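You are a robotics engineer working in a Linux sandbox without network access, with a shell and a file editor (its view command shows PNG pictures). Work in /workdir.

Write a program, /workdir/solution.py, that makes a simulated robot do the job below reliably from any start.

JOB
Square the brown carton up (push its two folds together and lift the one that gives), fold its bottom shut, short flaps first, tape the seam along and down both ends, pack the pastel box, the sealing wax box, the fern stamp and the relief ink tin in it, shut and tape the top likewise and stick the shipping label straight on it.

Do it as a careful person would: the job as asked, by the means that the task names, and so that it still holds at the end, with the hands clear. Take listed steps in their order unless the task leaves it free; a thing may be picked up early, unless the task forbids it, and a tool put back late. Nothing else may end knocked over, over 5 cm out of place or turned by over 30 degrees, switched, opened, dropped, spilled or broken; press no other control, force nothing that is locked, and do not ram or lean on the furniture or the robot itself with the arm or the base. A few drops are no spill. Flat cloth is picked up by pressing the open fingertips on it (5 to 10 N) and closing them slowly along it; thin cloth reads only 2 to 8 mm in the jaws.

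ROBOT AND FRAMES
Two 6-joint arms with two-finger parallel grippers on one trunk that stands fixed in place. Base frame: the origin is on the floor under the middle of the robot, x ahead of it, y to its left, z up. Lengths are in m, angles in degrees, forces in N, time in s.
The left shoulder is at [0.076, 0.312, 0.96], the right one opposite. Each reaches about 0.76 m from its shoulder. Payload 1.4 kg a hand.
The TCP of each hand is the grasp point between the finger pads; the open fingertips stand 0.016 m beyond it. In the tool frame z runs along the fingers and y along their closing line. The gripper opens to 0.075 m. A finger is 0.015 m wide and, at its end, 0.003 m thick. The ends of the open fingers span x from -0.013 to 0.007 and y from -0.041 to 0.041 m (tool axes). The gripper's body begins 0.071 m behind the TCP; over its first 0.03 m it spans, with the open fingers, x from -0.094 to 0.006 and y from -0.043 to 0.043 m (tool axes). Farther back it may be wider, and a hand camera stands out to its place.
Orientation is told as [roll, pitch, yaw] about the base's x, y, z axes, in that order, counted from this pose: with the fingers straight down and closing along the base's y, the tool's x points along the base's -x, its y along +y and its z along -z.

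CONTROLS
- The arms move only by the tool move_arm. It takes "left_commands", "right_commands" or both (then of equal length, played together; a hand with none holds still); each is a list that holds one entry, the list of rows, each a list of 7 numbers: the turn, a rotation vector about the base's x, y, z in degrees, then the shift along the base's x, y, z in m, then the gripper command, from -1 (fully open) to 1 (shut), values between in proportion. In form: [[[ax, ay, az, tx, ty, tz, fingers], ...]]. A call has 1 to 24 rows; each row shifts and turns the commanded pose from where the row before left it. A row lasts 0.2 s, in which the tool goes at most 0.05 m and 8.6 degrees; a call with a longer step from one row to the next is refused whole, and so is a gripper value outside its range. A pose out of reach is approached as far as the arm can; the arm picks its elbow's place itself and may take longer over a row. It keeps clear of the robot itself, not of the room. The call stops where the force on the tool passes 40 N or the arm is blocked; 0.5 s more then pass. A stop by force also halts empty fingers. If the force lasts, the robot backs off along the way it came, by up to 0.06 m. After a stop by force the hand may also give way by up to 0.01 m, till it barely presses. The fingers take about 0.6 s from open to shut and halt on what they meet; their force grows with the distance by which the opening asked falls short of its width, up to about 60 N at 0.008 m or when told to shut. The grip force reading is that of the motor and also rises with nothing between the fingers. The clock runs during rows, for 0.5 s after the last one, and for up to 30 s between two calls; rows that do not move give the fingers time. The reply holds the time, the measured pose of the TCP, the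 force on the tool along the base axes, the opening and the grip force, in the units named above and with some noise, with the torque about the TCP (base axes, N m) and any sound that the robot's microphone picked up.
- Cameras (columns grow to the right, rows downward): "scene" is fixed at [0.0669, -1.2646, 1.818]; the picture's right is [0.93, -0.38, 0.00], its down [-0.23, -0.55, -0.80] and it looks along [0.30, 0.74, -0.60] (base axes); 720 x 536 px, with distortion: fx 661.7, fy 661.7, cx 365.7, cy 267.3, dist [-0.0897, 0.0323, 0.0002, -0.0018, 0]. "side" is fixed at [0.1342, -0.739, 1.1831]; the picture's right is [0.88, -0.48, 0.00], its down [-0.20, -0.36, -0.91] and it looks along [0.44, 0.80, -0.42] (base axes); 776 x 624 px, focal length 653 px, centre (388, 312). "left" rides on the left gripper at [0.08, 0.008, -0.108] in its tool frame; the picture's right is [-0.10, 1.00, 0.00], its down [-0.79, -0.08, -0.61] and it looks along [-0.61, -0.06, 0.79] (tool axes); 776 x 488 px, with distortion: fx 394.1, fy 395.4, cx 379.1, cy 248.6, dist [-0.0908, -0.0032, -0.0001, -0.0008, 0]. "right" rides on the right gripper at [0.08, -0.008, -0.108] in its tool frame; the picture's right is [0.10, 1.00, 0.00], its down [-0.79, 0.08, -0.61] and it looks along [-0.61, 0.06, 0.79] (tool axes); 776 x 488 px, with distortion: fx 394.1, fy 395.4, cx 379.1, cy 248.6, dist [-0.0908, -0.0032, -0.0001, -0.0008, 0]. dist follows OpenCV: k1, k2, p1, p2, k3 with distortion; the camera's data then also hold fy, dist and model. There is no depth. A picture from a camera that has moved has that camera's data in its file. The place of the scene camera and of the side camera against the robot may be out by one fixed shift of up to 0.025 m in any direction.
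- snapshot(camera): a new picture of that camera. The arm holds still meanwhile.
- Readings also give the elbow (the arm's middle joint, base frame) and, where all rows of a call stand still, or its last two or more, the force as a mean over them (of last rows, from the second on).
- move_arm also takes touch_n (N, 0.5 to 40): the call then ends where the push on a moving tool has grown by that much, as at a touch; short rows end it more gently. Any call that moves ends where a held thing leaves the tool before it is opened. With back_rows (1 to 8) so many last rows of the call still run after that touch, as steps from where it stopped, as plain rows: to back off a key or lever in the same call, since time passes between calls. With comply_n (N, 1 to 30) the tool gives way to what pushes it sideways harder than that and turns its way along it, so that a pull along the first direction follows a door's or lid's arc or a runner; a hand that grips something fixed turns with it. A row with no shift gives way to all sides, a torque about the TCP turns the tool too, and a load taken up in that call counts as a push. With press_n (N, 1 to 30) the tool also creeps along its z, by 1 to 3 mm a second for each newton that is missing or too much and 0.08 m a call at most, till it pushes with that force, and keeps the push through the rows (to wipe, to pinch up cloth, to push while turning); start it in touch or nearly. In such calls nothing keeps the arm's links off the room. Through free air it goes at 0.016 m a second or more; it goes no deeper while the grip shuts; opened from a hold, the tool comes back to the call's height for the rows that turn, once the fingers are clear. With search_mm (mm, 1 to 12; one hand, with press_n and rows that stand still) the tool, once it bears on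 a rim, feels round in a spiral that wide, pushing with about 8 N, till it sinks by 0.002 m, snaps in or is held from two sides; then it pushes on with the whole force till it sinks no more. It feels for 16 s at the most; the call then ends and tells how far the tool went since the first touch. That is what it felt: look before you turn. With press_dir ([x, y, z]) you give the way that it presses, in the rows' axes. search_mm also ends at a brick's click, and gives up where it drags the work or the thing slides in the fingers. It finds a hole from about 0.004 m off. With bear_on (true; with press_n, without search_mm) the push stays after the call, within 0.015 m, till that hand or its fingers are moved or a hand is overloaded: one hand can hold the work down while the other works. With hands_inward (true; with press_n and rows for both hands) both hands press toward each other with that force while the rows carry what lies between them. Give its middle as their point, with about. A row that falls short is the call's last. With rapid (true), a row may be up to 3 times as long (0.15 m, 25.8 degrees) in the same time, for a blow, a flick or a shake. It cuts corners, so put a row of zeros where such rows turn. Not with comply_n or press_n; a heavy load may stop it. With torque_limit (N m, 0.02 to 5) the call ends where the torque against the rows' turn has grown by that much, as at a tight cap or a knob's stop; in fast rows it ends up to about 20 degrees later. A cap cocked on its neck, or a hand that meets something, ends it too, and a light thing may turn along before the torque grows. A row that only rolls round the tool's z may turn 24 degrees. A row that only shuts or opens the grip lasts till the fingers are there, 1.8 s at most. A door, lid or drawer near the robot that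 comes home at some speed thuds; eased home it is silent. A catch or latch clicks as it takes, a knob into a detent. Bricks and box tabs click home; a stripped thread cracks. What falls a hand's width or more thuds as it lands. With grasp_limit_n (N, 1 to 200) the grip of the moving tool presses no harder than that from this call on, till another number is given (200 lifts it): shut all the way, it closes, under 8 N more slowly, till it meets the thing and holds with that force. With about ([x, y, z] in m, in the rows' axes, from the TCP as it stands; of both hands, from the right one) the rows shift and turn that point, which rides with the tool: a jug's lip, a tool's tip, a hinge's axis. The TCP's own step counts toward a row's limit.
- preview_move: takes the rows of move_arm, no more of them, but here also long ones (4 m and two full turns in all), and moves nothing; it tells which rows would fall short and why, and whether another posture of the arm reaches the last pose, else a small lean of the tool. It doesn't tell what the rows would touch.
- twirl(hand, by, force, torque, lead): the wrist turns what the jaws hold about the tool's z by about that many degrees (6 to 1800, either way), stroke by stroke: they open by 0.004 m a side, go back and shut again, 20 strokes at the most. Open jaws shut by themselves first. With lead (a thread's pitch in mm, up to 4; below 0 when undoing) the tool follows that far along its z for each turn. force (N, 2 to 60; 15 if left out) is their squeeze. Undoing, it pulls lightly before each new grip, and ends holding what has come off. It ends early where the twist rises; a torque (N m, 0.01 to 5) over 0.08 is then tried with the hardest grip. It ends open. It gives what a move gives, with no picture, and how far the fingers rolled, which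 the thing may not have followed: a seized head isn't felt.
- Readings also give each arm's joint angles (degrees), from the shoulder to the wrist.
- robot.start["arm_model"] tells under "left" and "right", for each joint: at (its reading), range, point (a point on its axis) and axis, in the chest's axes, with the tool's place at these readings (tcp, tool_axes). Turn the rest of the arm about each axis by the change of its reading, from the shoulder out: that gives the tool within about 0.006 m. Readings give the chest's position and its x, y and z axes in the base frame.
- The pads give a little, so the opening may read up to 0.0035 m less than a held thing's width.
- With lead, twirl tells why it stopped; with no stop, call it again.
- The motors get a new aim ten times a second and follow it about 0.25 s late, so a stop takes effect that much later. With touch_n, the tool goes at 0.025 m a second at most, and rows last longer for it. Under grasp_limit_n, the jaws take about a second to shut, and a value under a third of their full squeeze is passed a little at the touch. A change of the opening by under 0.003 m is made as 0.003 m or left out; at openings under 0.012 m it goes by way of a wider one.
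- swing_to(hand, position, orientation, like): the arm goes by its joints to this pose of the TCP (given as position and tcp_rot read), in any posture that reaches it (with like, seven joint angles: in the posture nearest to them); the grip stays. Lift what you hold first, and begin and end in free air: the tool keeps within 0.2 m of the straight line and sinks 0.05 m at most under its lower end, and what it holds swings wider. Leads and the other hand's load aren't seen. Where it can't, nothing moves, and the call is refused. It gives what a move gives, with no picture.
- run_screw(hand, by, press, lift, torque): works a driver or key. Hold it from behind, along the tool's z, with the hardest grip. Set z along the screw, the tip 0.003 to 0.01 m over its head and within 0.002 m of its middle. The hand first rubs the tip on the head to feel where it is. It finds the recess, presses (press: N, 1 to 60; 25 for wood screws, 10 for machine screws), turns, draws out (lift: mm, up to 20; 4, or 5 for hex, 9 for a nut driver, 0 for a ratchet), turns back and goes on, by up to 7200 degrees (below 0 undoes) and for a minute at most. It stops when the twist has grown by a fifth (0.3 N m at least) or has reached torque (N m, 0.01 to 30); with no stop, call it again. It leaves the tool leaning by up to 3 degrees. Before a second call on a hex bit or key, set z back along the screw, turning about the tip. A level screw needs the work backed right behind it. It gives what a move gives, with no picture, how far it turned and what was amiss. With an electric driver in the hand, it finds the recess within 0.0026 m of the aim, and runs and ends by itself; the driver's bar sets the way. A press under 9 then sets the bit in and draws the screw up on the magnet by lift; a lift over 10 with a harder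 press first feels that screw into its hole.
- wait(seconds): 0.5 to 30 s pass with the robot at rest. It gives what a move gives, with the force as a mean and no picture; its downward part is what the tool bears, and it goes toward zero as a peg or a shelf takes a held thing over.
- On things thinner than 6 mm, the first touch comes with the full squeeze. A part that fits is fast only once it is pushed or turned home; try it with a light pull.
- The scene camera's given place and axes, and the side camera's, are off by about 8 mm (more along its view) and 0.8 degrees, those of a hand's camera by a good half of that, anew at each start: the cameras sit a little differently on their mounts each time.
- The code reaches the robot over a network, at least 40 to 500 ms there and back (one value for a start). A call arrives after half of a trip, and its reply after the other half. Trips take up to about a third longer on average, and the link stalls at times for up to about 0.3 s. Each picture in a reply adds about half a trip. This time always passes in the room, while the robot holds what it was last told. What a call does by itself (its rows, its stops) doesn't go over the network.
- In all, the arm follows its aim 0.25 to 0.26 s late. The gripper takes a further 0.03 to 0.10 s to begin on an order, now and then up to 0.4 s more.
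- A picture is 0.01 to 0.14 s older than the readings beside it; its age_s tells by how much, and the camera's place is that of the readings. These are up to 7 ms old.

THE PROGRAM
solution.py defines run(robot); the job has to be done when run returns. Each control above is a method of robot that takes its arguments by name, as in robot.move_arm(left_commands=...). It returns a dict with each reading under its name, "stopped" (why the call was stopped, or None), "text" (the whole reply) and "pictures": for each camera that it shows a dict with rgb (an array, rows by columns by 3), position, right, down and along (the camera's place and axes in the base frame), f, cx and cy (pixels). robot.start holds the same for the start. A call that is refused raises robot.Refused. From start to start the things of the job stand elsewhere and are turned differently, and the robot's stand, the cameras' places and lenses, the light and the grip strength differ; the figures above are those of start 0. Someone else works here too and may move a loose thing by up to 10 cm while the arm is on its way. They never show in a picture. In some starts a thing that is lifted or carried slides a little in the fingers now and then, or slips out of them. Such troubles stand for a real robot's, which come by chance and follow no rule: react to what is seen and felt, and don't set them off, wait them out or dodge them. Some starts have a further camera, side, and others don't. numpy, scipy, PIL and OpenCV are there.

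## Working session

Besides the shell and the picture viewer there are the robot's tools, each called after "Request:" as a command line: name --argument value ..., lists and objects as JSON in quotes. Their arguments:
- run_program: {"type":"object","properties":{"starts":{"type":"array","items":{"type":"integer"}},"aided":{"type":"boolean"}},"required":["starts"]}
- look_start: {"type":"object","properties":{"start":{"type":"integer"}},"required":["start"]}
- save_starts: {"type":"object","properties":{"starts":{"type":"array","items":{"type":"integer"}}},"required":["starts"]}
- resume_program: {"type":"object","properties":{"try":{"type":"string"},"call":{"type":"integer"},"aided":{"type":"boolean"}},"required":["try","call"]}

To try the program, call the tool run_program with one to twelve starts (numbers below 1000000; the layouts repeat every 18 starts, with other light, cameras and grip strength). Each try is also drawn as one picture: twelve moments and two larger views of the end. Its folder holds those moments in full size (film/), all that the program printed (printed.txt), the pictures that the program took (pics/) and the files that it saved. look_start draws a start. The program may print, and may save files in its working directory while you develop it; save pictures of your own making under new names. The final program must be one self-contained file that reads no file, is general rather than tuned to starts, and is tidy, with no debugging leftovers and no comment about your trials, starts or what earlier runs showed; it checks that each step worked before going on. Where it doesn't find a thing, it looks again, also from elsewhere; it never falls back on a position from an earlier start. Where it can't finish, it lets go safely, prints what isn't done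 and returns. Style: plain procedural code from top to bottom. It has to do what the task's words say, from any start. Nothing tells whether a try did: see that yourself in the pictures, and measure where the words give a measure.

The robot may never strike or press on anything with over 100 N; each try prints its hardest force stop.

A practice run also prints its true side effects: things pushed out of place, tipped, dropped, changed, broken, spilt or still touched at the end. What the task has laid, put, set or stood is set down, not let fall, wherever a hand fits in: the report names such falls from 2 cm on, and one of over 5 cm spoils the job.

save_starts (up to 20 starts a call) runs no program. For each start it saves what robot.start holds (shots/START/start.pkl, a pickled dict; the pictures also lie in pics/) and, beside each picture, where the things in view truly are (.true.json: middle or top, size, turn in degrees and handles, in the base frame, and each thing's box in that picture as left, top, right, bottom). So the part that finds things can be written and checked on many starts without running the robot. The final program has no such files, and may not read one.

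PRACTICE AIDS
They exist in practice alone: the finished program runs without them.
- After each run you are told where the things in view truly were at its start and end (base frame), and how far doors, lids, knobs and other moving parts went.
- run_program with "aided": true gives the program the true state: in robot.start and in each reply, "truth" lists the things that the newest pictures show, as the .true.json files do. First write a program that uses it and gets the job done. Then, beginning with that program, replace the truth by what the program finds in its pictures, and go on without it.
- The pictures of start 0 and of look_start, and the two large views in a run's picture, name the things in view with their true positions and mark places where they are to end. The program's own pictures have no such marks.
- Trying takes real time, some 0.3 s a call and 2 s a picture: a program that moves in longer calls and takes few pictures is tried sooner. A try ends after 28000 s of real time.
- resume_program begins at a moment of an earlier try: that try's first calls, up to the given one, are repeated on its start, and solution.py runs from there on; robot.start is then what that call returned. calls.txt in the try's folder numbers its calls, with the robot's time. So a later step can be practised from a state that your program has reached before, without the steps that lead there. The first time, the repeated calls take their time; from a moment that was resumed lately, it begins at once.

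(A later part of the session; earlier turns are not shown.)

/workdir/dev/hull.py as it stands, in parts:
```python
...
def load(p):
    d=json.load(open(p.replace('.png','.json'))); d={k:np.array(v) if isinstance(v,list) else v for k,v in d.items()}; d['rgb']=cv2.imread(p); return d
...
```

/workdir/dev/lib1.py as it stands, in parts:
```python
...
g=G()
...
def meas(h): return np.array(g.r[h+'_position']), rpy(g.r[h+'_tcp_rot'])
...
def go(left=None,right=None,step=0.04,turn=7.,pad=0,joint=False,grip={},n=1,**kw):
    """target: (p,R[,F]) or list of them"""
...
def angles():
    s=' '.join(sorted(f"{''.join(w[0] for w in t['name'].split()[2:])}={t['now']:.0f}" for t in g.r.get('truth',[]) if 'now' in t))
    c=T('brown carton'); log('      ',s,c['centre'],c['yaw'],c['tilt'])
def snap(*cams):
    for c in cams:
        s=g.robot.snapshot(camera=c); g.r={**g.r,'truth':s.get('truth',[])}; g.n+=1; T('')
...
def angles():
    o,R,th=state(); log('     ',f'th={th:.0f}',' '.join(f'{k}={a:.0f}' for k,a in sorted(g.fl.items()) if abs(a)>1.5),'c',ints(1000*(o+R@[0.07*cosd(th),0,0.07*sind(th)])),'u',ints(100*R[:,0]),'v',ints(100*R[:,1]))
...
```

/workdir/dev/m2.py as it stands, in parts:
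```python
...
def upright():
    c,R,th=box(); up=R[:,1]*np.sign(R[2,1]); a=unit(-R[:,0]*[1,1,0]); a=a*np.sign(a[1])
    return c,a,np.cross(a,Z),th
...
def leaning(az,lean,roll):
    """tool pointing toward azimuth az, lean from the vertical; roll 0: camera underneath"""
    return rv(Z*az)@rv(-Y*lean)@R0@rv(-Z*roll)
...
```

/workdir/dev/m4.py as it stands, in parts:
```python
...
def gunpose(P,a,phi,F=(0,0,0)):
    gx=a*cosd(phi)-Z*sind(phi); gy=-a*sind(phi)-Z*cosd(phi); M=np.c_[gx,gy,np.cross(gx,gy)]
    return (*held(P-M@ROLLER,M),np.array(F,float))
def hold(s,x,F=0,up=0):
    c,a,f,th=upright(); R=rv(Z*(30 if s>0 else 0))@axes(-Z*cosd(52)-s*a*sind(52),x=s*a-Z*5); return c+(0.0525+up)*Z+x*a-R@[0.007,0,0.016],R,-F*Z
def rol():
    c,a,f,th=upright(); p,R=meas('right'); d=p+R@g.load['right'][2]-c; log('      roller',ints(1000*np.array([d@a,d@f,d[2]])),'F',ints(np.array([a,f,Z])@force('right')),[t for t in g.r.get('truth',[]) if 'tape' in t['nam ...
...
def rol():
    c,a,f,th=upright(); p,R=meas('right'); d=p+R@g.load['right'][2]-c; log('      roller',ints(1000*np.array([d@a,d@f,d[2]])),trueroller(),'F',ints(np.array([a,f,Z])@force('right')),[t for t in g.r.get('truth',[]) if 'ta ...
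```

Request:
resume_program --try "037_start0" --call 121 --aided true

```text
start 0: the program ran to its end; ended at 255 s after 20 calls; force stops 0; side effects: order carton back bottom is still touched; order carton front bottom is still touched; order gun is still touched; picture: runs/038_start0/film.png
truly, at the start (base frame, m): brown carton middle [0.54, -0.063, 0.722], turned -111.0 degrees; pastel box middle [0.405, 0.252, 0.731], turned -26.0 degrees; brown carton inside top [0.498, -0.047, 0.793], turned -111.0 degrees; sealing wax box middle [0.414, 0.148, 0.73], turned -4.0 degrees; fern stamp middle [0.572, 0.229, 0.732], turned -149.0 degrees; relief ink tin middle [0.535, 0.124, 0.737], turned 62.0 degrees; shipping label middle [0.703, 0.185, 0.795], turned -78.0 degrees; brown carton back bottom flap middle [0.409, -0.163, 0.731], turned to 0.0 degrees (shut 90.0, open 0.0); brown carton front bottom flap middle [0.459, -0.032, 0.722], turned to 0.0 degrees (shut 90.0, open 0.0); brown carton right bottom flap middle [0.4, -0.197, 0.724], turned to -0.0 degrees (shut 90.0, open 0.0); brown carton left bottom flap middle [0.476, -0.001, 0.728], turned to 0.0 degrees (shut 90.0, open 0.0); brown carton back wall middle [0.489, -0.194, 0.731], turned to 178.0 degrees (shut 90.0, open 0.0); brown carton right wall middle [0.477, -0.227, 0.724], turned to 2.0 degrees (shut 90.0, open 0.0); brown carton left wall middle [0.553, -0.031, 0.728], turned to 2.0 degrees (shut 90.0, open 0.0); brown carton back top flap middle [0.57, -0.225, 0.731], turned to 0.0 degrees (shut 90.0, open 0.0); brown carton right top flap middle [0.554, -0.256, 0.724], turned to -0.0 degrees (shut 90.0, open 0.0)
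truly, at the end (base frame, m): brown carton middle [0.413, -0.013, 0.841], turned -107.0 degrees; pastel box middle [0.405, 0.252, 0.731], turned -26.0 degrees; brown carton inside top [0.482, -0.034, 0.886], turned -107.0 degrees; sealing wax box middle [0.414, 0.148, 0.73], turned -4.0 degrees; shipping label middle [0.703, 0.185, 0.795], turned -78.0 degrees; brown carton back bottom flap middle [0.516, -0.046, 0.892], turned to 90.3 degrees (shut 90.0, open 0.0); brown carton front bottom flap middle [0.447, -0.023, 0.892], turned to 90.3 degrees (shut 90.0, open 0.0); brown carton left bottom flap middle [0.502, 0.033, 0.888], turned to 90.0 degrees (shut 90.0, open 0.0); red tape gun middle [0.397, -0.212, 0.958], turned 105.0 degrees; brown carton right bottom flap middle [0.461, -0.103, 0.888], turned to 90.0 degrees (shut 90.0, open 0.0); brown carton back wall middle [0.55, -0.056, 0.841], turned to 90.5 degrees (shut 90.0, open 0.0); brown carton left wall middle [0.513, 0.067, 0.841], turned to 89.5 degrees (shut 90.0, open 0.0); brown carton right wall middle [0.45, -0.137, 0.841], turned to 89.5 degrees (shut 90.0, open 0.0); brown carton back top flap middle [0.549, -0.056, 0.755], turned to 2.3 degrees (shut 90.0, open 0.0); brown carton front top flap middle [0.414, -0.013, 0.755], turned to 2.2 degrees (shut 90.0, open 0.0); brown carton right top flap middle [0.45, -0.137, 0.759], turned to -0.0 degrees (shut 90.0, open 0.0)
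truly, parts that move: brown carton back bottom flap turns from 90 (shut) to 0 (open) degrees: 0 at the start, 0 to 90.3 on the way, 90.3 at the end; brown carton front bottom flap turns from 90 (shut) to 0 (open) degrees: 0 at the start, 0 to 90.3 on the way, 90.3 at the end; brown carton right bottom flap turns from 90 (shut) to 0 (open) degrees: -0 at the start, -0 to 90 on the way, 90 at the end; brown carton left bottom flap turns from 90 (shut) to 0 (open) degrees: 0 at the start, 0 to 90 on the way, 90 at the end; brown carton back wall turns from 90 (shut) to 0 (open) degrees: 178 at the start, 90 to 178 on the way, 90.5 at the end; brown carton right wall turns from 90 (shut) to 0 (open) degrees: 2 at the start, 2 to 90 on the way, 89.5 at the end; brown carton left wall turns from 90 (shut) to 0 (open) degrees: 2 at the start, 2 to 90 on the way, 89.5 at the end; brown carton back top flap turns from 90 (shut) to 0 (open) degrees: 0 at the start, 0 to 2.7 on the way, 2.3 at the end
```

```bash
cd /workdir; dev/lg | cut -c1-330; dev/pics "" 0.7 3
```

```text
/workdir/runs/038_start0
resumed /workdir/runs/037_start0/hist.pkl 223.6 223.6 TEXT ['heard: rip']
t226.4 R e0,2,-2/1 F1,2,0 roller -115,-1,0 ('-121,0,1', 51) F 3,0,0  th=90 bb=90 bt=2 fb=90 ft=2 lb=90 rb=90 c 481,-35,841 u -29,-96,0
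t228.2 R e1,3,-1/1 F-1,2,2 roller -113,-1,1 ('-121,-2,0', 51) F 2,-2,2  th=90 bb=90 bt=2 fb=90 ft=2 lb=90 rb=90 c 481,-35,841 u -29,-96,0 TEXT ['heard: rip']
t230.1 R e-1,3,0/1 F-2,2,2 roller -114,-3,17 ('-122,-1,15', 52) F 1,-2,2  th=90 bb=90 bt=2 fb=90 ft=2 lb=90 rb=90 c 481,-35,841 u -29,-96,0
t231.9 R e-2,4,-1/1 F-2,1,2 roller -114,-4,31 ('-122,-3,29', 52) F 1,-2,2  th=90 bb=90 bt=2 fb=90 ft=2 lb=90 rb=90 c 481,-35,841 u -29,-96,0
t233.7 R e-2,4,-1/1 F-2,1,2 roller -114,-4,46 ('-121,-4,45', 51) F 1,-2,2  th=90 bb=90 bt=2 fb=90 ft=2 lb=90 rb=90 c 481,-35,841 u -29,-96,0
t237.9 R e-3,18,-1/5 F1,1,-1 roller -95,-20,63 ('-99,-15,65', 52) F 1,1,-1  th=90 bb=90 bt=2 fb=90 ft=2 lb=90 rb=90 c 481,-35,841 u -29,-96,0
t240.3 R e0,16,-7/4 F-2,-2,0 roller -94,-16,61 ('-97,-14,64', 56) F -2,-1,0  th=90 bb=90 bt=2 fb=90 ft=2 lb=90 rb=90 c 481,-35,841 u -29,-96,0 TEXT ['heard: rip']
t242.8 R e0,10,-8/3 F-2,-2,-1 roller -97,-10,59 ('-99,-8,64', 61) F -2,-2,-1  th=90 bb=90 bt=2 fb=90 ft=2 lb=90 rb=90 c 481,-35,841 u -29,-96,0
t245.0 R e-8,-6,-29/7 F-1,0,-1 roller -130,-20,27 ('-134,-24,30', 72) F 0,-1,-1  th=90 bb=90 bt=2 fb=90 ft=2 lb=90 rb=90 c 481,-35,841 u -29,-96,0 TEXT ['heard: snap']
t248.4 R e-18,-8,-51/12 F0,0,0 roller -130,-41,1 ('-133,-43,4', 75) F 0,0,0  th=90 bb=90 bt=2 fb=90 ft=2 lb=90 rb=90 c 481,-35,841 u -29,-96,0
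t250.2 R e-21,-10,-58/14 F-1,-1,2 roller -118,-45,-8 ('-120,-46,-5', 76) F -1,-1,2  th=90 bb=90 bt=2 fb=90 ft=2 lb=90 rb=90 c 481,-35,841 u -29,-96,0
t252.0 R e-22,-19,-62/16 F-2,1,2 roller -117,-42,-16 ('-121,-42,-13', 80) F 0,-2,2  th=90 bb=90 bt=2 fb=90 ft=2 lb=90 rb=90 c 481,-35,841 u -29,-96,0
```

View /workdir/view/b.jpg

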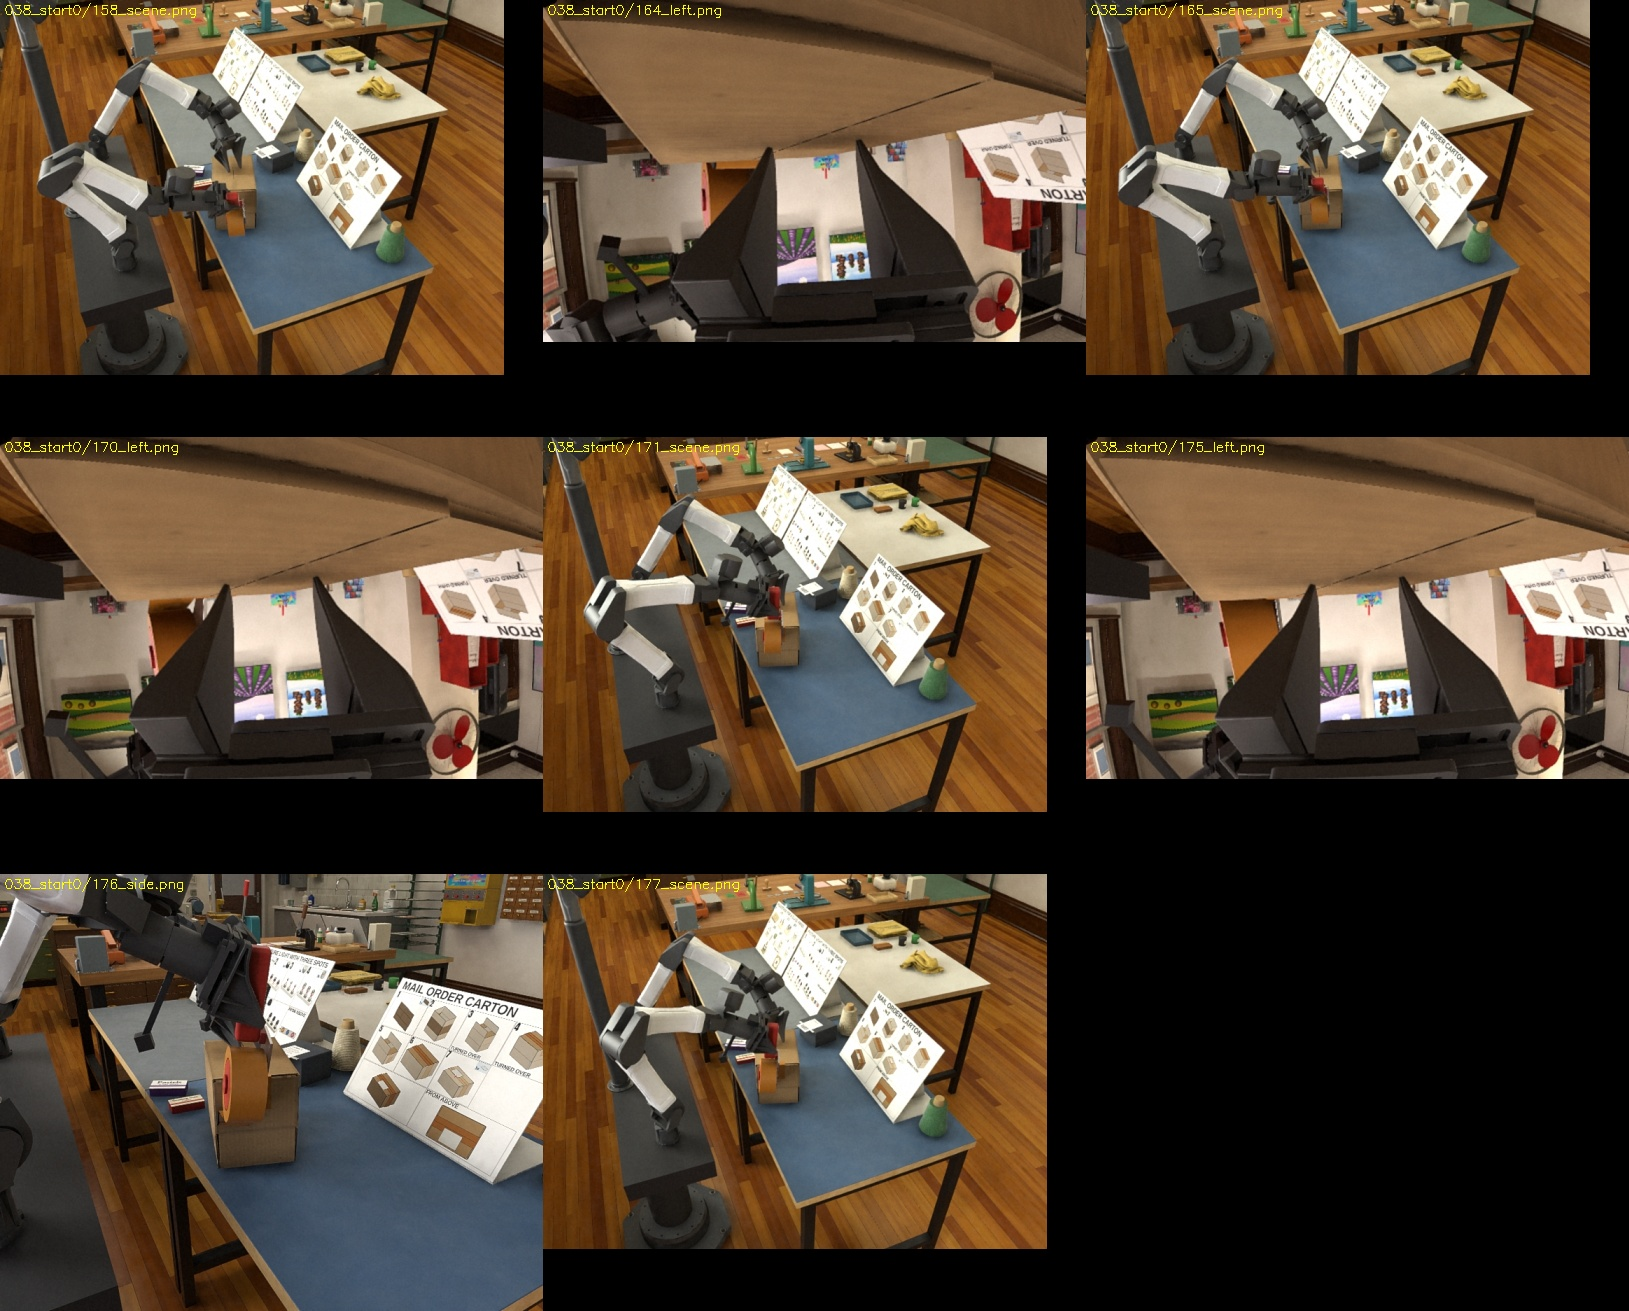

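```bash
cd /workdir; tail -6 runs/038_start0/calls.txt | head -4; cat > dev/e24.py <<'E'
def main():
    c,a,f,th=upright()
    go(right=gunpose(c-0.16*a+0.02*Z,a,65),step=0.01,n=5); rol()
    go(right=gunpose(c-0.22*a+0.02*Z+0.13*f,a,50),step=0.02); snap('side','scene')
E
cat dev/lib1.py dev/m2.py dev/m3.py dev/m4.py dev/e24.py > solution.py; grep -n . runs/038_start0/calls.txt | tail -13 | tr '\n' ';'
```

```text
136 248.4 s move_arm
137 250.2 s move_arm
138 252.0 s move_arm
139 252.5 s snapshot
129:129 235.0 s snapshot;130:130 237.9 s move_arm;131:131 240.3 s move_arm;132:132 242.8 s move_arm;133:133 245.0 s move_arm;134:134 245.5 s snapshot;135:135 246.3 s snapshot;136:136 248.4 s move_arm;137:137 250.2 s move_arm;138:138 252.0 s move_arm;139:139 252.5 s snapshot;140:140 253.3 s snapshot;141:141 254.2 s snapshot;
```

Request:
resume_program --try "038_start0" --call 138 --aided true

```text
start 0: the program ran to its end; ended at 260 s after 4 calls; force stops 0; side effects: order carton back bottom is still touched; order carton front bottom is still touched; order gun is still touched; picture: runs/039_start0/film.png
truly, at the start (base frame, m): brown carton middle [0.54, -0.063, 0.722], turned -111.0 degrees; pastel box middle [0.405, 0.252, 0.731], turned -26.0 degrees; brown carton inside top [0.498, -0.047, 0.793], turned -111.0 degrees; sealing wax box middle [0.414, 0.148, 0.73], turned -4.0 degrees; fern stamp middle [0.572, 0.229, 0.732], turned -149.0 degrees; relief ink tin middle [0.535, 0.124, 0.737], turned 62.0 degrees; shipping label middle [0.703, 0.185, 0.795], turned -78.0 degrees; brown carton back bottom flap middle [0.409, -0.163, 0.731], turned to 0.0 degrees (shut 90.0, open 0.0); brown carton front bottom flap middle [0.459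, -0.032, 0.722], turned to 0.0 degrees (shut 90.0, open 0.0); brown carton right bottom flap middle [0.4, -0.197, 0.724], turned to -0.0 degrees (shut 90.0, open 0.0); brown carton left bottom flap middle [0.476, -0.001, 0.728], turned to 0.0 degrees (shut 90.0, open 0.0); brown carton back wall middle [0.489, -0.194, 0.731], turned to 178.0 degrees (shut 90.0, open 0.0); brown carton right wall middle [0.477, -0.227, 0.724], turned to 2.0 degrees (shut 90.0, open 0.0); brown carton left wall middle [0.553, -0.031, 0.728], turned to 2.0 degrees (shut 90.0, open 0.0); brown carton back top flap middle [0.57, -0.225, 0.731], turned to 0.0 degrees (shut 90.0, open 0.0); brown carton right top flap middle [0.554, -0.256, 0.724], turned to -0.0 degrees (shut 90.0, open 0.0)
truly, at the end (base frame, m): brown carton middle [0.413, -0.013, 0.841], turned -107.0 degrees; pastel box middle [0.405, 0.252, 0.731], turned -26.0 degrees; brown carton inside top [0.482, -0.034, 0.886], turned -107.0 degrees; sealing wax box middle [0.414, 0.148, 0.73], turned -4.0 degrees; shipping label middle [0.703, 0.185, 0.795], turned -78.0 degrees; brown carton back bottom flap middle [0.516, -0.046, 0.892], turned to 90.3 degrees (shut 90.0, open 0.0); brown carton front bottom flap middle [0.447, -0.023, 0.892], turned to 90.3 degrees (shut 90.0, open 0.0); brown carton left bottom flap middle [0.502, 0.033, 0.888], turned to 90.0 degrees (shut 90.0, open 0.0); red tape gun middle [0.496, -0.407, 0.938], turned 71.0 degrees; brown carton right bottom flap middle [0.461, -0.103, 0.888], turned to 90.0 degrees (shut 90.0, open 0.0); brown carton back wall middle [0.55, -0.056, 0.841], turned to 90.5 degrees (shut 90.0, open 0.0); brown carton left wall middle [0.513, 0.067, 0.841], turned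 to 89.5 degrees (shut 90.0, open 0.0); brown carton right wall middle [0.45, -0.137, 0.841], turned to 89.5 degrees (shut 90.0, open 0.0); brown carton back top flap middle [0.549, -0.056, 0.755], turned to 2.3 degrees (shut 90.0, open 0.0); brown carton front top flap middle [0.414, -0.013, 0.755], turned to 2.2 degrees (shut 90.0, open 0.0); brown carton right top flap middle [0.45, -0.137, 0.759], turned to -0.0 degrees (shut 90.0, open 0.0)
truly, parts that move: brown carton back bottom flap turns from 90 (shut) to 0 (open) degrees: 0 at the start, 0 to 90.3 on the way, 90.3 at the end; brown carton front bottom flap turns from 90 (shut) to 0 (open) degrees: 0 at the start, 0 to 90.3 on the way, 90.3 at the end; brown carton right bottom flap turns from 90 (shut) to 0 (open) degrees: -0 at the start, -0 to 90 on the way, 90 at the end; brown carton left bottom flap turns from 90 (shut) to 0 (open) degrees: 0 at the start, 0 to 90 on the way, 90 at the end; brown carton back wall turns from 90 (shut) to 0 (open) degrees: 178 at the start, 90.4 to 178 on the way, 90.5 at the end; brown carton right wall turns from 90 (shut) to 0 (open) degrees: 2 at the start, 2 to 89.6 on the way, 89.5 at the end; brown carton left wall turns from 90 (shut) to 0 (open) degrees: 2 at the start, 2 to 89.6 on the way, 89.5 at the end; brown carton back top flap turns from 90 (shut) to 0 (open) degrees: 0 at the start, 0 to 2.4 on the way, 2.3 at the end
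```

```bash
cd /workdir; dev/lg | cut -c1-330; cat > dev/crop <<'E'
#!/usr/bin/env python3
# dev/crop camera x0 y0 x1 y1 scale [cols] [run]: crops of the latest run's pictures of that camera
import sys,glob,cv2,numpy as np
cam=sys.argv[1]; x0,y0,x1,y1=map(int,sys.argv[2:6]); s=float(sys.argv[6]); cols=int(sys.argv[7]) if len(sys.argv)>7 else 4
r=sys.argv[8] if len(sys.argv)>8 else sorted(glob.glob('/workdir/runs/*'))[-1]
F=[f for f in sorted(glob.glob(f'{r}/pics/*_{cam}.png')) if '/000_' not in f]; I=[]
for f in F:
    a=cv2.resize(cv2.imread(f)[y0:y1,x0:x1],None,fx=s,fy=s,interpolation=cv2.INTER_CUBIC); cv2.putText(a,f.split('/')[-1][:3],(3,14),0,0.5,(0,255,255),1); I.append(a)
cols=min(cols,len(I)); I+=[I[0]*0]*(-len(I)%cols)
cv2.imwrite('/workdir/view/b.jpg',np.vstack([np.hstack(I[i:i+cols]) for i in range(0,len(I),cols)]))
E
chmod +x dev/crop; dev/crop side 200 180 560 480 2.2
```

```text
/workdir/runs/039_start0
resumed /workdir/runs/038_start0/hist.pkl 252.0 252.0
t255.5 R e-1,1,3/1 F-1,-1,1 roller -158,1,24 ('-165,-1,26', 67) F -1,-1,1  th=90 bb=90 bt=2 fb=90 ft=2 lb=90 rb=90 c 481,-35,841 u -29,-96,0
t258.3 R e-1,0,-5/0 F0,0,0
```

View /workdir/view/b.jpg

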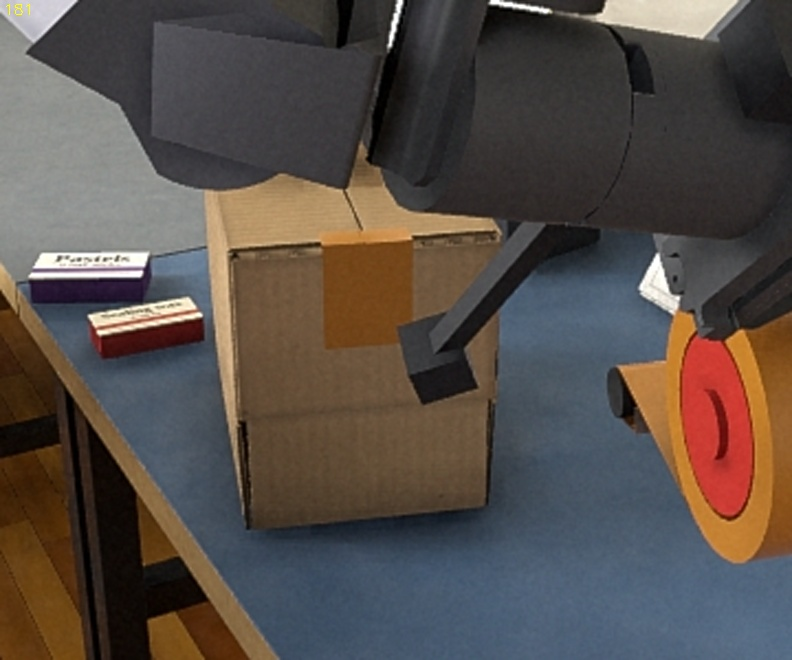

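```bash
cd /workdir
cat >> dev/m4.py <<'E'
def rollerat():
    p,R=meas('right'); return p+R@g.load['right'][2]
def roll(P,a,phi,n=0*Z,N=0,step=0.006,**kw):
    b=g.m.setdefault('bias',np.zeros(3)); go(right=gunpose(P+b,a,phi,N*n),step=step,**kw)
    e=P-rollerat(); e-=n*(e@n); g.m['bias']=b+0.6*e; rol()
def corner(x,y,F=0,up=0):
    c,a,f,th=upright(); R=leaning(np.degrees(np.arctan2(f[1],f[0]))-50,55,0); return c+(0.0525+up)*Z+x*a+y*f-R@[0.007,0,0.016],R,-F*Z
E
cat > dev/e25.py <<'E'
def main():
    c,a,f,th=upright(); snap('scene')
    roll(c-0.118*a,a,55,a,2,0.004)
    for z in (0.02,0.04): roll(c-0.118*a+z*Z,a,55,a,2)
    roll(c-0.119*a+0.055*Z,a,58)
    roll(c-0.115*a+0.070*Z,a,62)
    roll(c-0.095*a+0.072*Z,a,65)
    roll(c-0.09*a+0.065*Z,a,65,-Z,2)
    for x in (-0.07,-0.05): roll(c+x*a+0.065*Z,a,65,-Z,4)
    snap('left')
    go(left=[hold(1,0,0,0.005),hold(1,0.03,0,0.02)]); angles()
    go(left=corner(0.09,-0.056,0,0.02),grip={'left':1}); go(left=corner(0.09,-0.056,8),n=3); angles(); snap('left')
    for x in (-0.02,0.01,0.04,0.07,0.09): roll(c+x*a+0.065*Z,a,65,-Z,3.5)
    roll(c+0.105*a+0.066*Z,a,65); snap('side','scene')
    for x in (0.125,0.15,0.17): roll(c+x*a+0.065*Z,a,65)
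    snap('side','left','scene')
    for phi in (55,45,35): roll(c+0.172*a+0.065*Z,a,phi)
    roll(c+0.19*a+0.075*Z,a,35)
    snap('side','left','scene')
E
cat dev/lib1.py dev/m2.py dev/m3.py dev/m4.py dev/e25.py > solution.py; python3 dev/mock.py 037_start0 121
```

```text
 calls 157
```

Request:
resume_program --try "037_start0" --call 121 --aided true

```text
start 0: the program ran to its end; ended at 281 s after 36 calls; force stops 0; side effects: order carton front bottom is still touched; order gun is still touched; picture: runs/040_start0/film.png
truly, at the start (base frame, m): brown carton middle [0.54, -0.063, 0.722], turned -111.0 degrees; pastel box middle [0.405, 0.252, 0.731], turned -26.0 degrees; brown carton inside top [0.498, -0.047, 0.793], turned -111.0 degrees; sealing wax box middle [0.414, 0.148, 0.73], turned -4.0 degrees; fern stamp middle [0.572, 0.229, 0.732], turned -149.0 degrees; relief ink tin middle [0.535, 0.124, 0.737], turned 62.0 degrees; shipping label middle [0.703, 0.185, 0.795], turned -78.0 degrees; brown carton back bottom flap middle [0.409, -0.163, 0.731], turned to 0.0 degrees (shut 90.0, open 0.0); brown carton front bottom flap middle [0.459, -0.032, 0.722], turned to 0.0 degrees (shut 90.0, open 0.0); brown carton right bottom flap middle [0.4, -0.197, 0.724], turned to -0.0 degrees (shut 90.0, open 0.0); brown carton left bottom flap middle [0.476, -0.001, 0.728], turned to 0.0 degrees (shut 90.0, open 0.0); brown carton back wall middle [0.489, -0.194, 0.731], turned to 178.0 degrees (shut 90.0, open 0.0); brown carton right wall middle [0.477, -0.227, 0.724], turned to 2.0 degrees (shut 90.0, open 0.0); brown carton left wall middle [0.553, -0.031, 0.728], turned to 2.0 degrees (shut 90.0, open 0.0); brown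 carton back top flap middle [0.57, -0.225, 0.731], turned to 0.0 degrees (shut 90.0, open 0.0); brown carton right top flap middle [0.554, -0.256, 0.724], turned to -0.0 degrees (shut 90.0, open 0.0)
truly, at the end (base frame, m): brown carton middle [0.416, -0.01, 0.844], turned -107.0 degrees; pastel box middle [0.405, 0.252, 0.731], turned -26.0 degrees; brown carton inside top [0.485, -0.03, 0.889], turned -107.0 degrees; sealing wax box middle [0.414, 0.148, 0.73], turned -4.0 degrees; shipping label middle [0.703, 0.185, 0.795], turned -78.0 degrees; brown carton left bottom flap middle [0.506, 0.038, 0.889], turned to 90.0 degrees (shut 90.0, open 0.0); red tape gun middle [0.491, 0.012, 0.975], turned 68.0 degrees; brown carton left wall middle [0.516, 0.07, 0.841], turned to 89.6 degrees (shut 90.0, open 0.0); brown carton front bottom flap middle [0.451, -0.019, 0.895], turned to 90.3 degrees (shut 90.0, open 0.0); brown carton back bottom flap middle [0.52, -0.041, 0.895], turned to 90.0 degrees (shut 90.0, open 0.0); brown carton right bottom flap middle [0.465, -0.098, 0.893], turned to 90.0 degrees (shut 90.0, open 0.0); brown carton left top flap middle [0.515, 0.068, 0.759], turned to 0.0 degrees (shut 90.0, open 0.0); brown carton back wall middle [0.553, -0.053, 0.845], turned to 90.4 degrees (shut 90.0, open 0.0); brown carton front top flap middle [0.416, -0.013, 0.758], turned to 0.5 degrees (shut 90.0, open 0.0); brown carton right wall middle [0.454, -0.134, 0.848], turned to 89.6 degrees (shut 90.0, open 0.0); brown carton back top flap middle [0.551, -0.055, 0.758], turned to 3.0 degrees (shut 90.0, open 0.0)
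truly, parts that move: brown carton back bottom flap turns from 90 (shut) to 0 (open) degrees: 0 at the start, 0 to 90.3 on the way, 90 at the end; brown carton front bottom flap turns from 90 (shut) to 0 (open) degrees: 0 at the start, 0 to 90.3 on the way, 90.3 at the end; brown carton right bottom flap turns from 90 (shut) to 0 (open) degrees: -0 at the start, -0 to 90 on the way, 90 at the end; brown carton left bottom flap turns from 90 (shut) to 0 (open) degrees: 0 at the start, 0 to 90 on the way, 90 at the end; brown carton back wall turns from 90 (shut) to 0 (open) degrees: 178 at the start, 90.4 to 178 on the way, 90.4 at the end; brown carton right wall turns from 90 (shut) to 0 (open) degrees: 2 at the start, 2 to 89.6 on the way, 89.6 at the end; brown carton left wall turns from 90 (shut) to 0 (open) degrees: 2 at the start, 2 to 89.6 on the way, 89.6 at the end; brown carton back top flap turns from 90 (shut) to 0 (open) degrees: 0 at the start, 0 to 3 on the way, 3 at the end
```

```bash
cd /workdir; dev/lg | sed -E 's/ th=90//; s/ lb=90 rb=90//; s/ bt=[23]//; s/ ft=[23]//; s/^t[0-9.]+ R [^ ]+ [^ ]+//' | cut -c1-230; dev/pics "" 0.7 3
```

```text
/workdir/runs/040_start0
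resumed /workdir/runs/037_start0/hist.pkl 223.6 223.6
 roller -116,2,4 ('-123,3,4', 56) F 1,-1,1  bb=90 fb=90 c 481,-35,841 u -29,-96,0
 roller -115,0,21 ('-123,-1,21', 57) F 0,-2,2  bb=90 fb=90 c 481,-35,841 u -29,-96,0
 roller -115,-1,39 ('-122,-1,40', 57) F 0,-2,2  bb=90 fb=90 c 481,-35,841 u -29,-96,0
 roller -117,-1,54 ('-122,-1,56', 59) F -2,-2,2  bb=90 fb=90 c 481,-35,841 u -29,-96,0
 roller -114,0,65 ('-118,1,69', 63) F -1,-1,1  bb=90 fb=90 c 481,-35,841 u -29,-96,0
 roller -96,2,70 ('-99,1,74', 66) F -1,-1,1  bb=90 fb=90 c 481,-35,841 u -29,-96,0 TEXT ['heard: rip']
 roller -95,-3,60 ('-97,-3,64', 67) F 0,0,-2  bb=90 fb=90 c 481,-35,841 u -29,-96,0 TEXT ['heard: rip']
 roller -74,0,58 ('-75,-2,64', 67) F 0,-1,-3  bb=90 fb=90 c 481,-35,841 u -29,-96,0 TEXT ['heard: rip']
 roller -50,0,59 ('-52,-3,63', 67) F 0,-1,-3  bb=90 fb=90 c 481,-35,841 u -29,-96,0 TEXT ['heard: rip']
t243.9 L e-3,1,-5/1 F0,0,1 bb=90 fb=90 c 481,-35,841 u -29,-96,0
t245.5 L e-1,3,0/0 F1,-1,-1
t247.1 L e5,4,3/1 F0,-2,-10 bb=90 fb=90 c 481,-35,841 u -29,-96,0 TEXT ['heard: rip']
 roller -19,1,59 ('-19,-2,64', 66) F -1,-2,-1  bb=90 fb=90 c 482,-35,841 u -29,-96,0
 roller 10,1,59 ('12,-1,64', 66) F -1,-1,-2  bb=90 fb=90 c 482,-35,841 u -29,-96,0
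 roller 40,0,59 ('41,-3,64', 66) F -1,-1,-2  bb=90 fb=90 c 482,-35,841 u -29,-96,0
 roller 68,-1,60 ('70,-3,64', 66) F -1,-1,-2  bb=90 fb=90 c 482,-35,841 u -29,-96,0 TEXT ['heard: snap']
 roller 91,0,60 ('93,-3,64', 66) F -1,-1,-2  bb=90 fb=90 c 482,-35,841 u -29,-96,0
 roller 111,1,66 ('113,-3,68', 65) F -1,-1,1  bb=90 fb=90 c 482,-35,841 u -29,-96,0
 roller 127,0,65 ('128,-4,68', 65) F -1,-1,1  bb=90 fb=90 c 482,-35,841 u -29,-96,0
 roller 151,0,67 ('151,-3,68', 65) F 0,0,0  bb=90 fb=90 c 482,-35,841 u -29,-96,0
 roller 170,-1,65 ('170,-6,66', 66) F -1,0,0  bb=90 fb=90 c 482,-35,841 u -29,-96,0
 roller 175,0,68 ('177,-6,69', 55) F -1,0,1  bb=90 fb=90 c 482,-35,841 u -29,-96,0
 roller 173,1,74 ('175,-4,75', 45) F 1,0,-1  bb=90 fb=90 c 482,-35,841 u -29,-96,0
 roller 179,5,100 ('180,1,104', 30) F 3,2,-3  bb=90 fb=90 c 483,-33,843 u -29,-96,2
 roller 191,5,103 ('191,3,108', 28) F 9,5,-5  bb=90 fb=90 c 485,-31,845 u -29,-96,4
```

View /workdir/view/b.jpg

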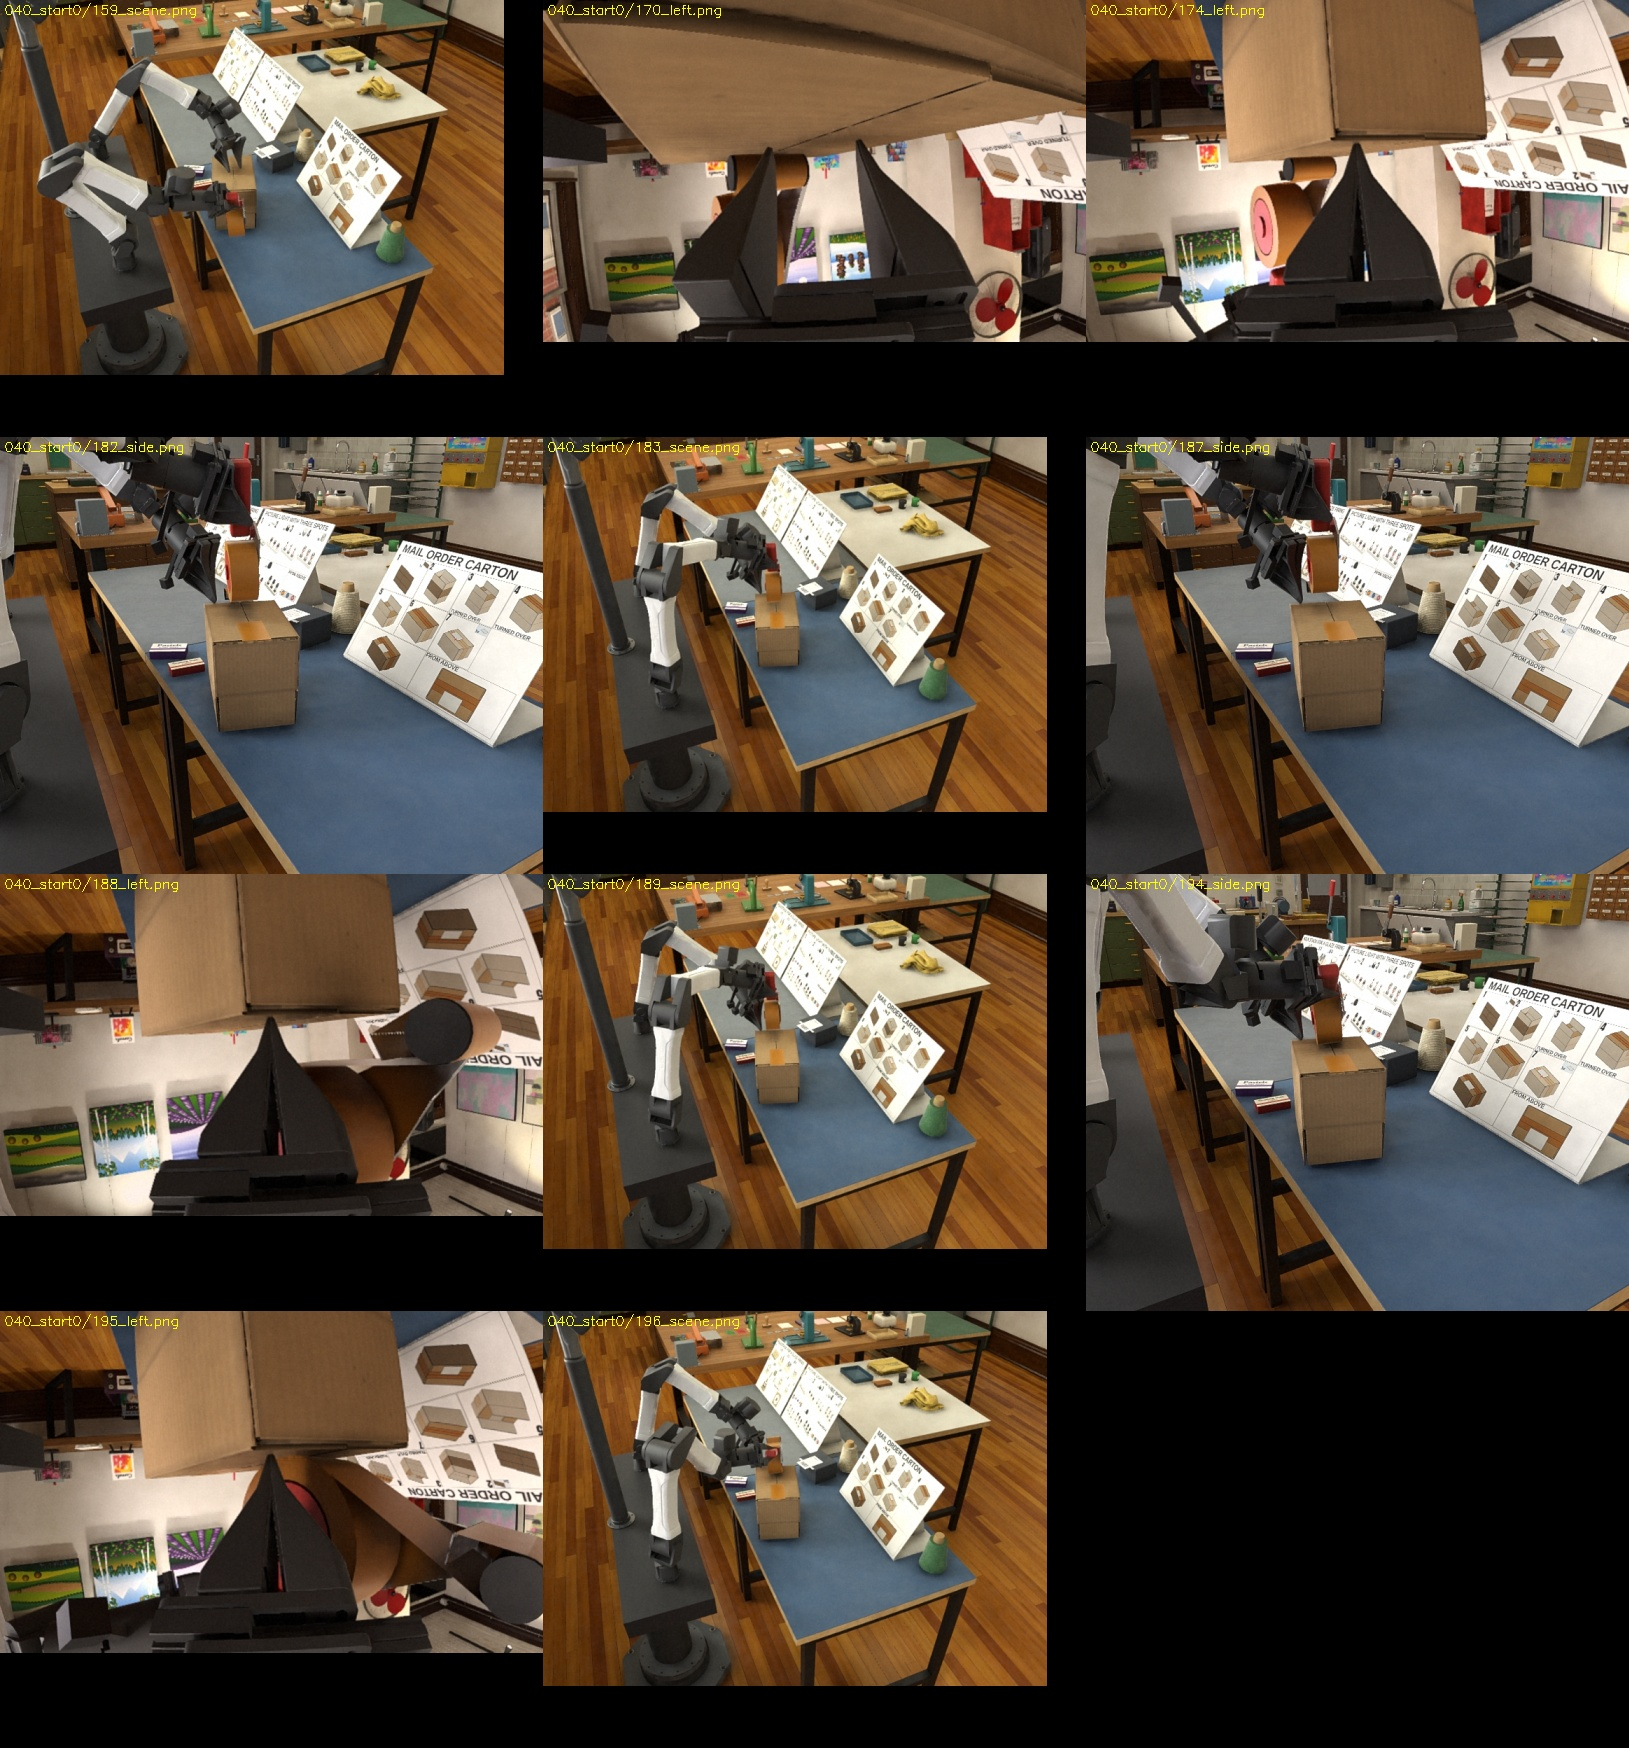

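```bash
cd /workdir; cat dev/cam.py | head -40; python3 - <<'E'
import cv2,json,numpy as np,sys
sys.path.insert(0,'dev'); import cam
a=cv2.imread('runs/040_start0/pics/187_side.png'); J=json.load(open('runs/040_start0/pics/187_side.json'))
b=cv2.resize(a[200:430,270:450],None,fx=4,fy=4,interpolation=cv2.INTER_CUBIC)
c=cv2.resize(cv2.imread('runs/040_start0/pics/188_left.png')[120:400,400:776],(1235,920),interpolation=cv2.INTER_CUBIC)
cv2.imwrite('view/b.jpg',np.hstack([b,c]))
E
```

```text
import numpy as np, cv2
def project(pic, P):
    d=np.asarray(P,float)-pic['position']
    z=d@pic['along']; x=(d@pic['right'])/z; y=(d@pic['down'])/z
    k1,k2,p1,p2,k3=pic.get('dist',np.zeros(5)); r2=np.minimum(x*x+y*y,2.2)
    s=1+r2*(k1+r2*(k2+r2*k3))
    u=x*s+2*p1*x*y+p2*(r2+2*x*x); v=y*s+p1*(r2+2*y*y)+2*p2*x*y
    return np.stack([pic['cx']+pic['f']*u, pic['cy']+pic.get('fy',pic['f'])*v],-1)
def ortho(pic, c, yaw, size, z, res=0.0005):
    a=np.radians(yaw); ex=np.array([np.cos(a),np.sin(a),0]); ey=np.array([-np.sin(a),np.cos(a),0])
    u=np.arange(-size[0]/2,size[0]/2,res); v=np.arange(size[1]/2,-size[1]/2,-res)
    P=np.array([c[0],c[1],z])+u[None,:,None]*ex+v[:,None,None]*ey
    m=project(pic,P).astype(np.float32)
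    return cv2.remap(pic['rgb'],m[...,0],m[...,1],cv2.INTER_CUBIC)
def grid(im,size,res,step=0.02):
    im=np.ascontiguousarray(im)
    for x in np.arange(-np.floor(size[0]/2/step)*step,size[0]/2,step):
        X=int((x+size[0]/2)/res); cv2.line(im,(X,0),(X,im.shape[0]),(0,255,0) if abs(x)<1e-6 else (90,90,90),1); cv2.putText(im,f'{x*100:.0f}',(X+2,12),0,0.4,(255,255,0))
    for y in np.arange(-np.floor(size[1]/2/step)*step,size[1]/2,step):
        Y=int((size[1]/2-y)/res); cv2.line(im,(0,Y),(im.shape[1],Y),(0,255,0) if abs(y)<1e-6 else (90,90,90),1); cv2.putText(im,f'{y*100:.0f}',(2,Y-2),0,0.4,(255,255,0))
    return im
```

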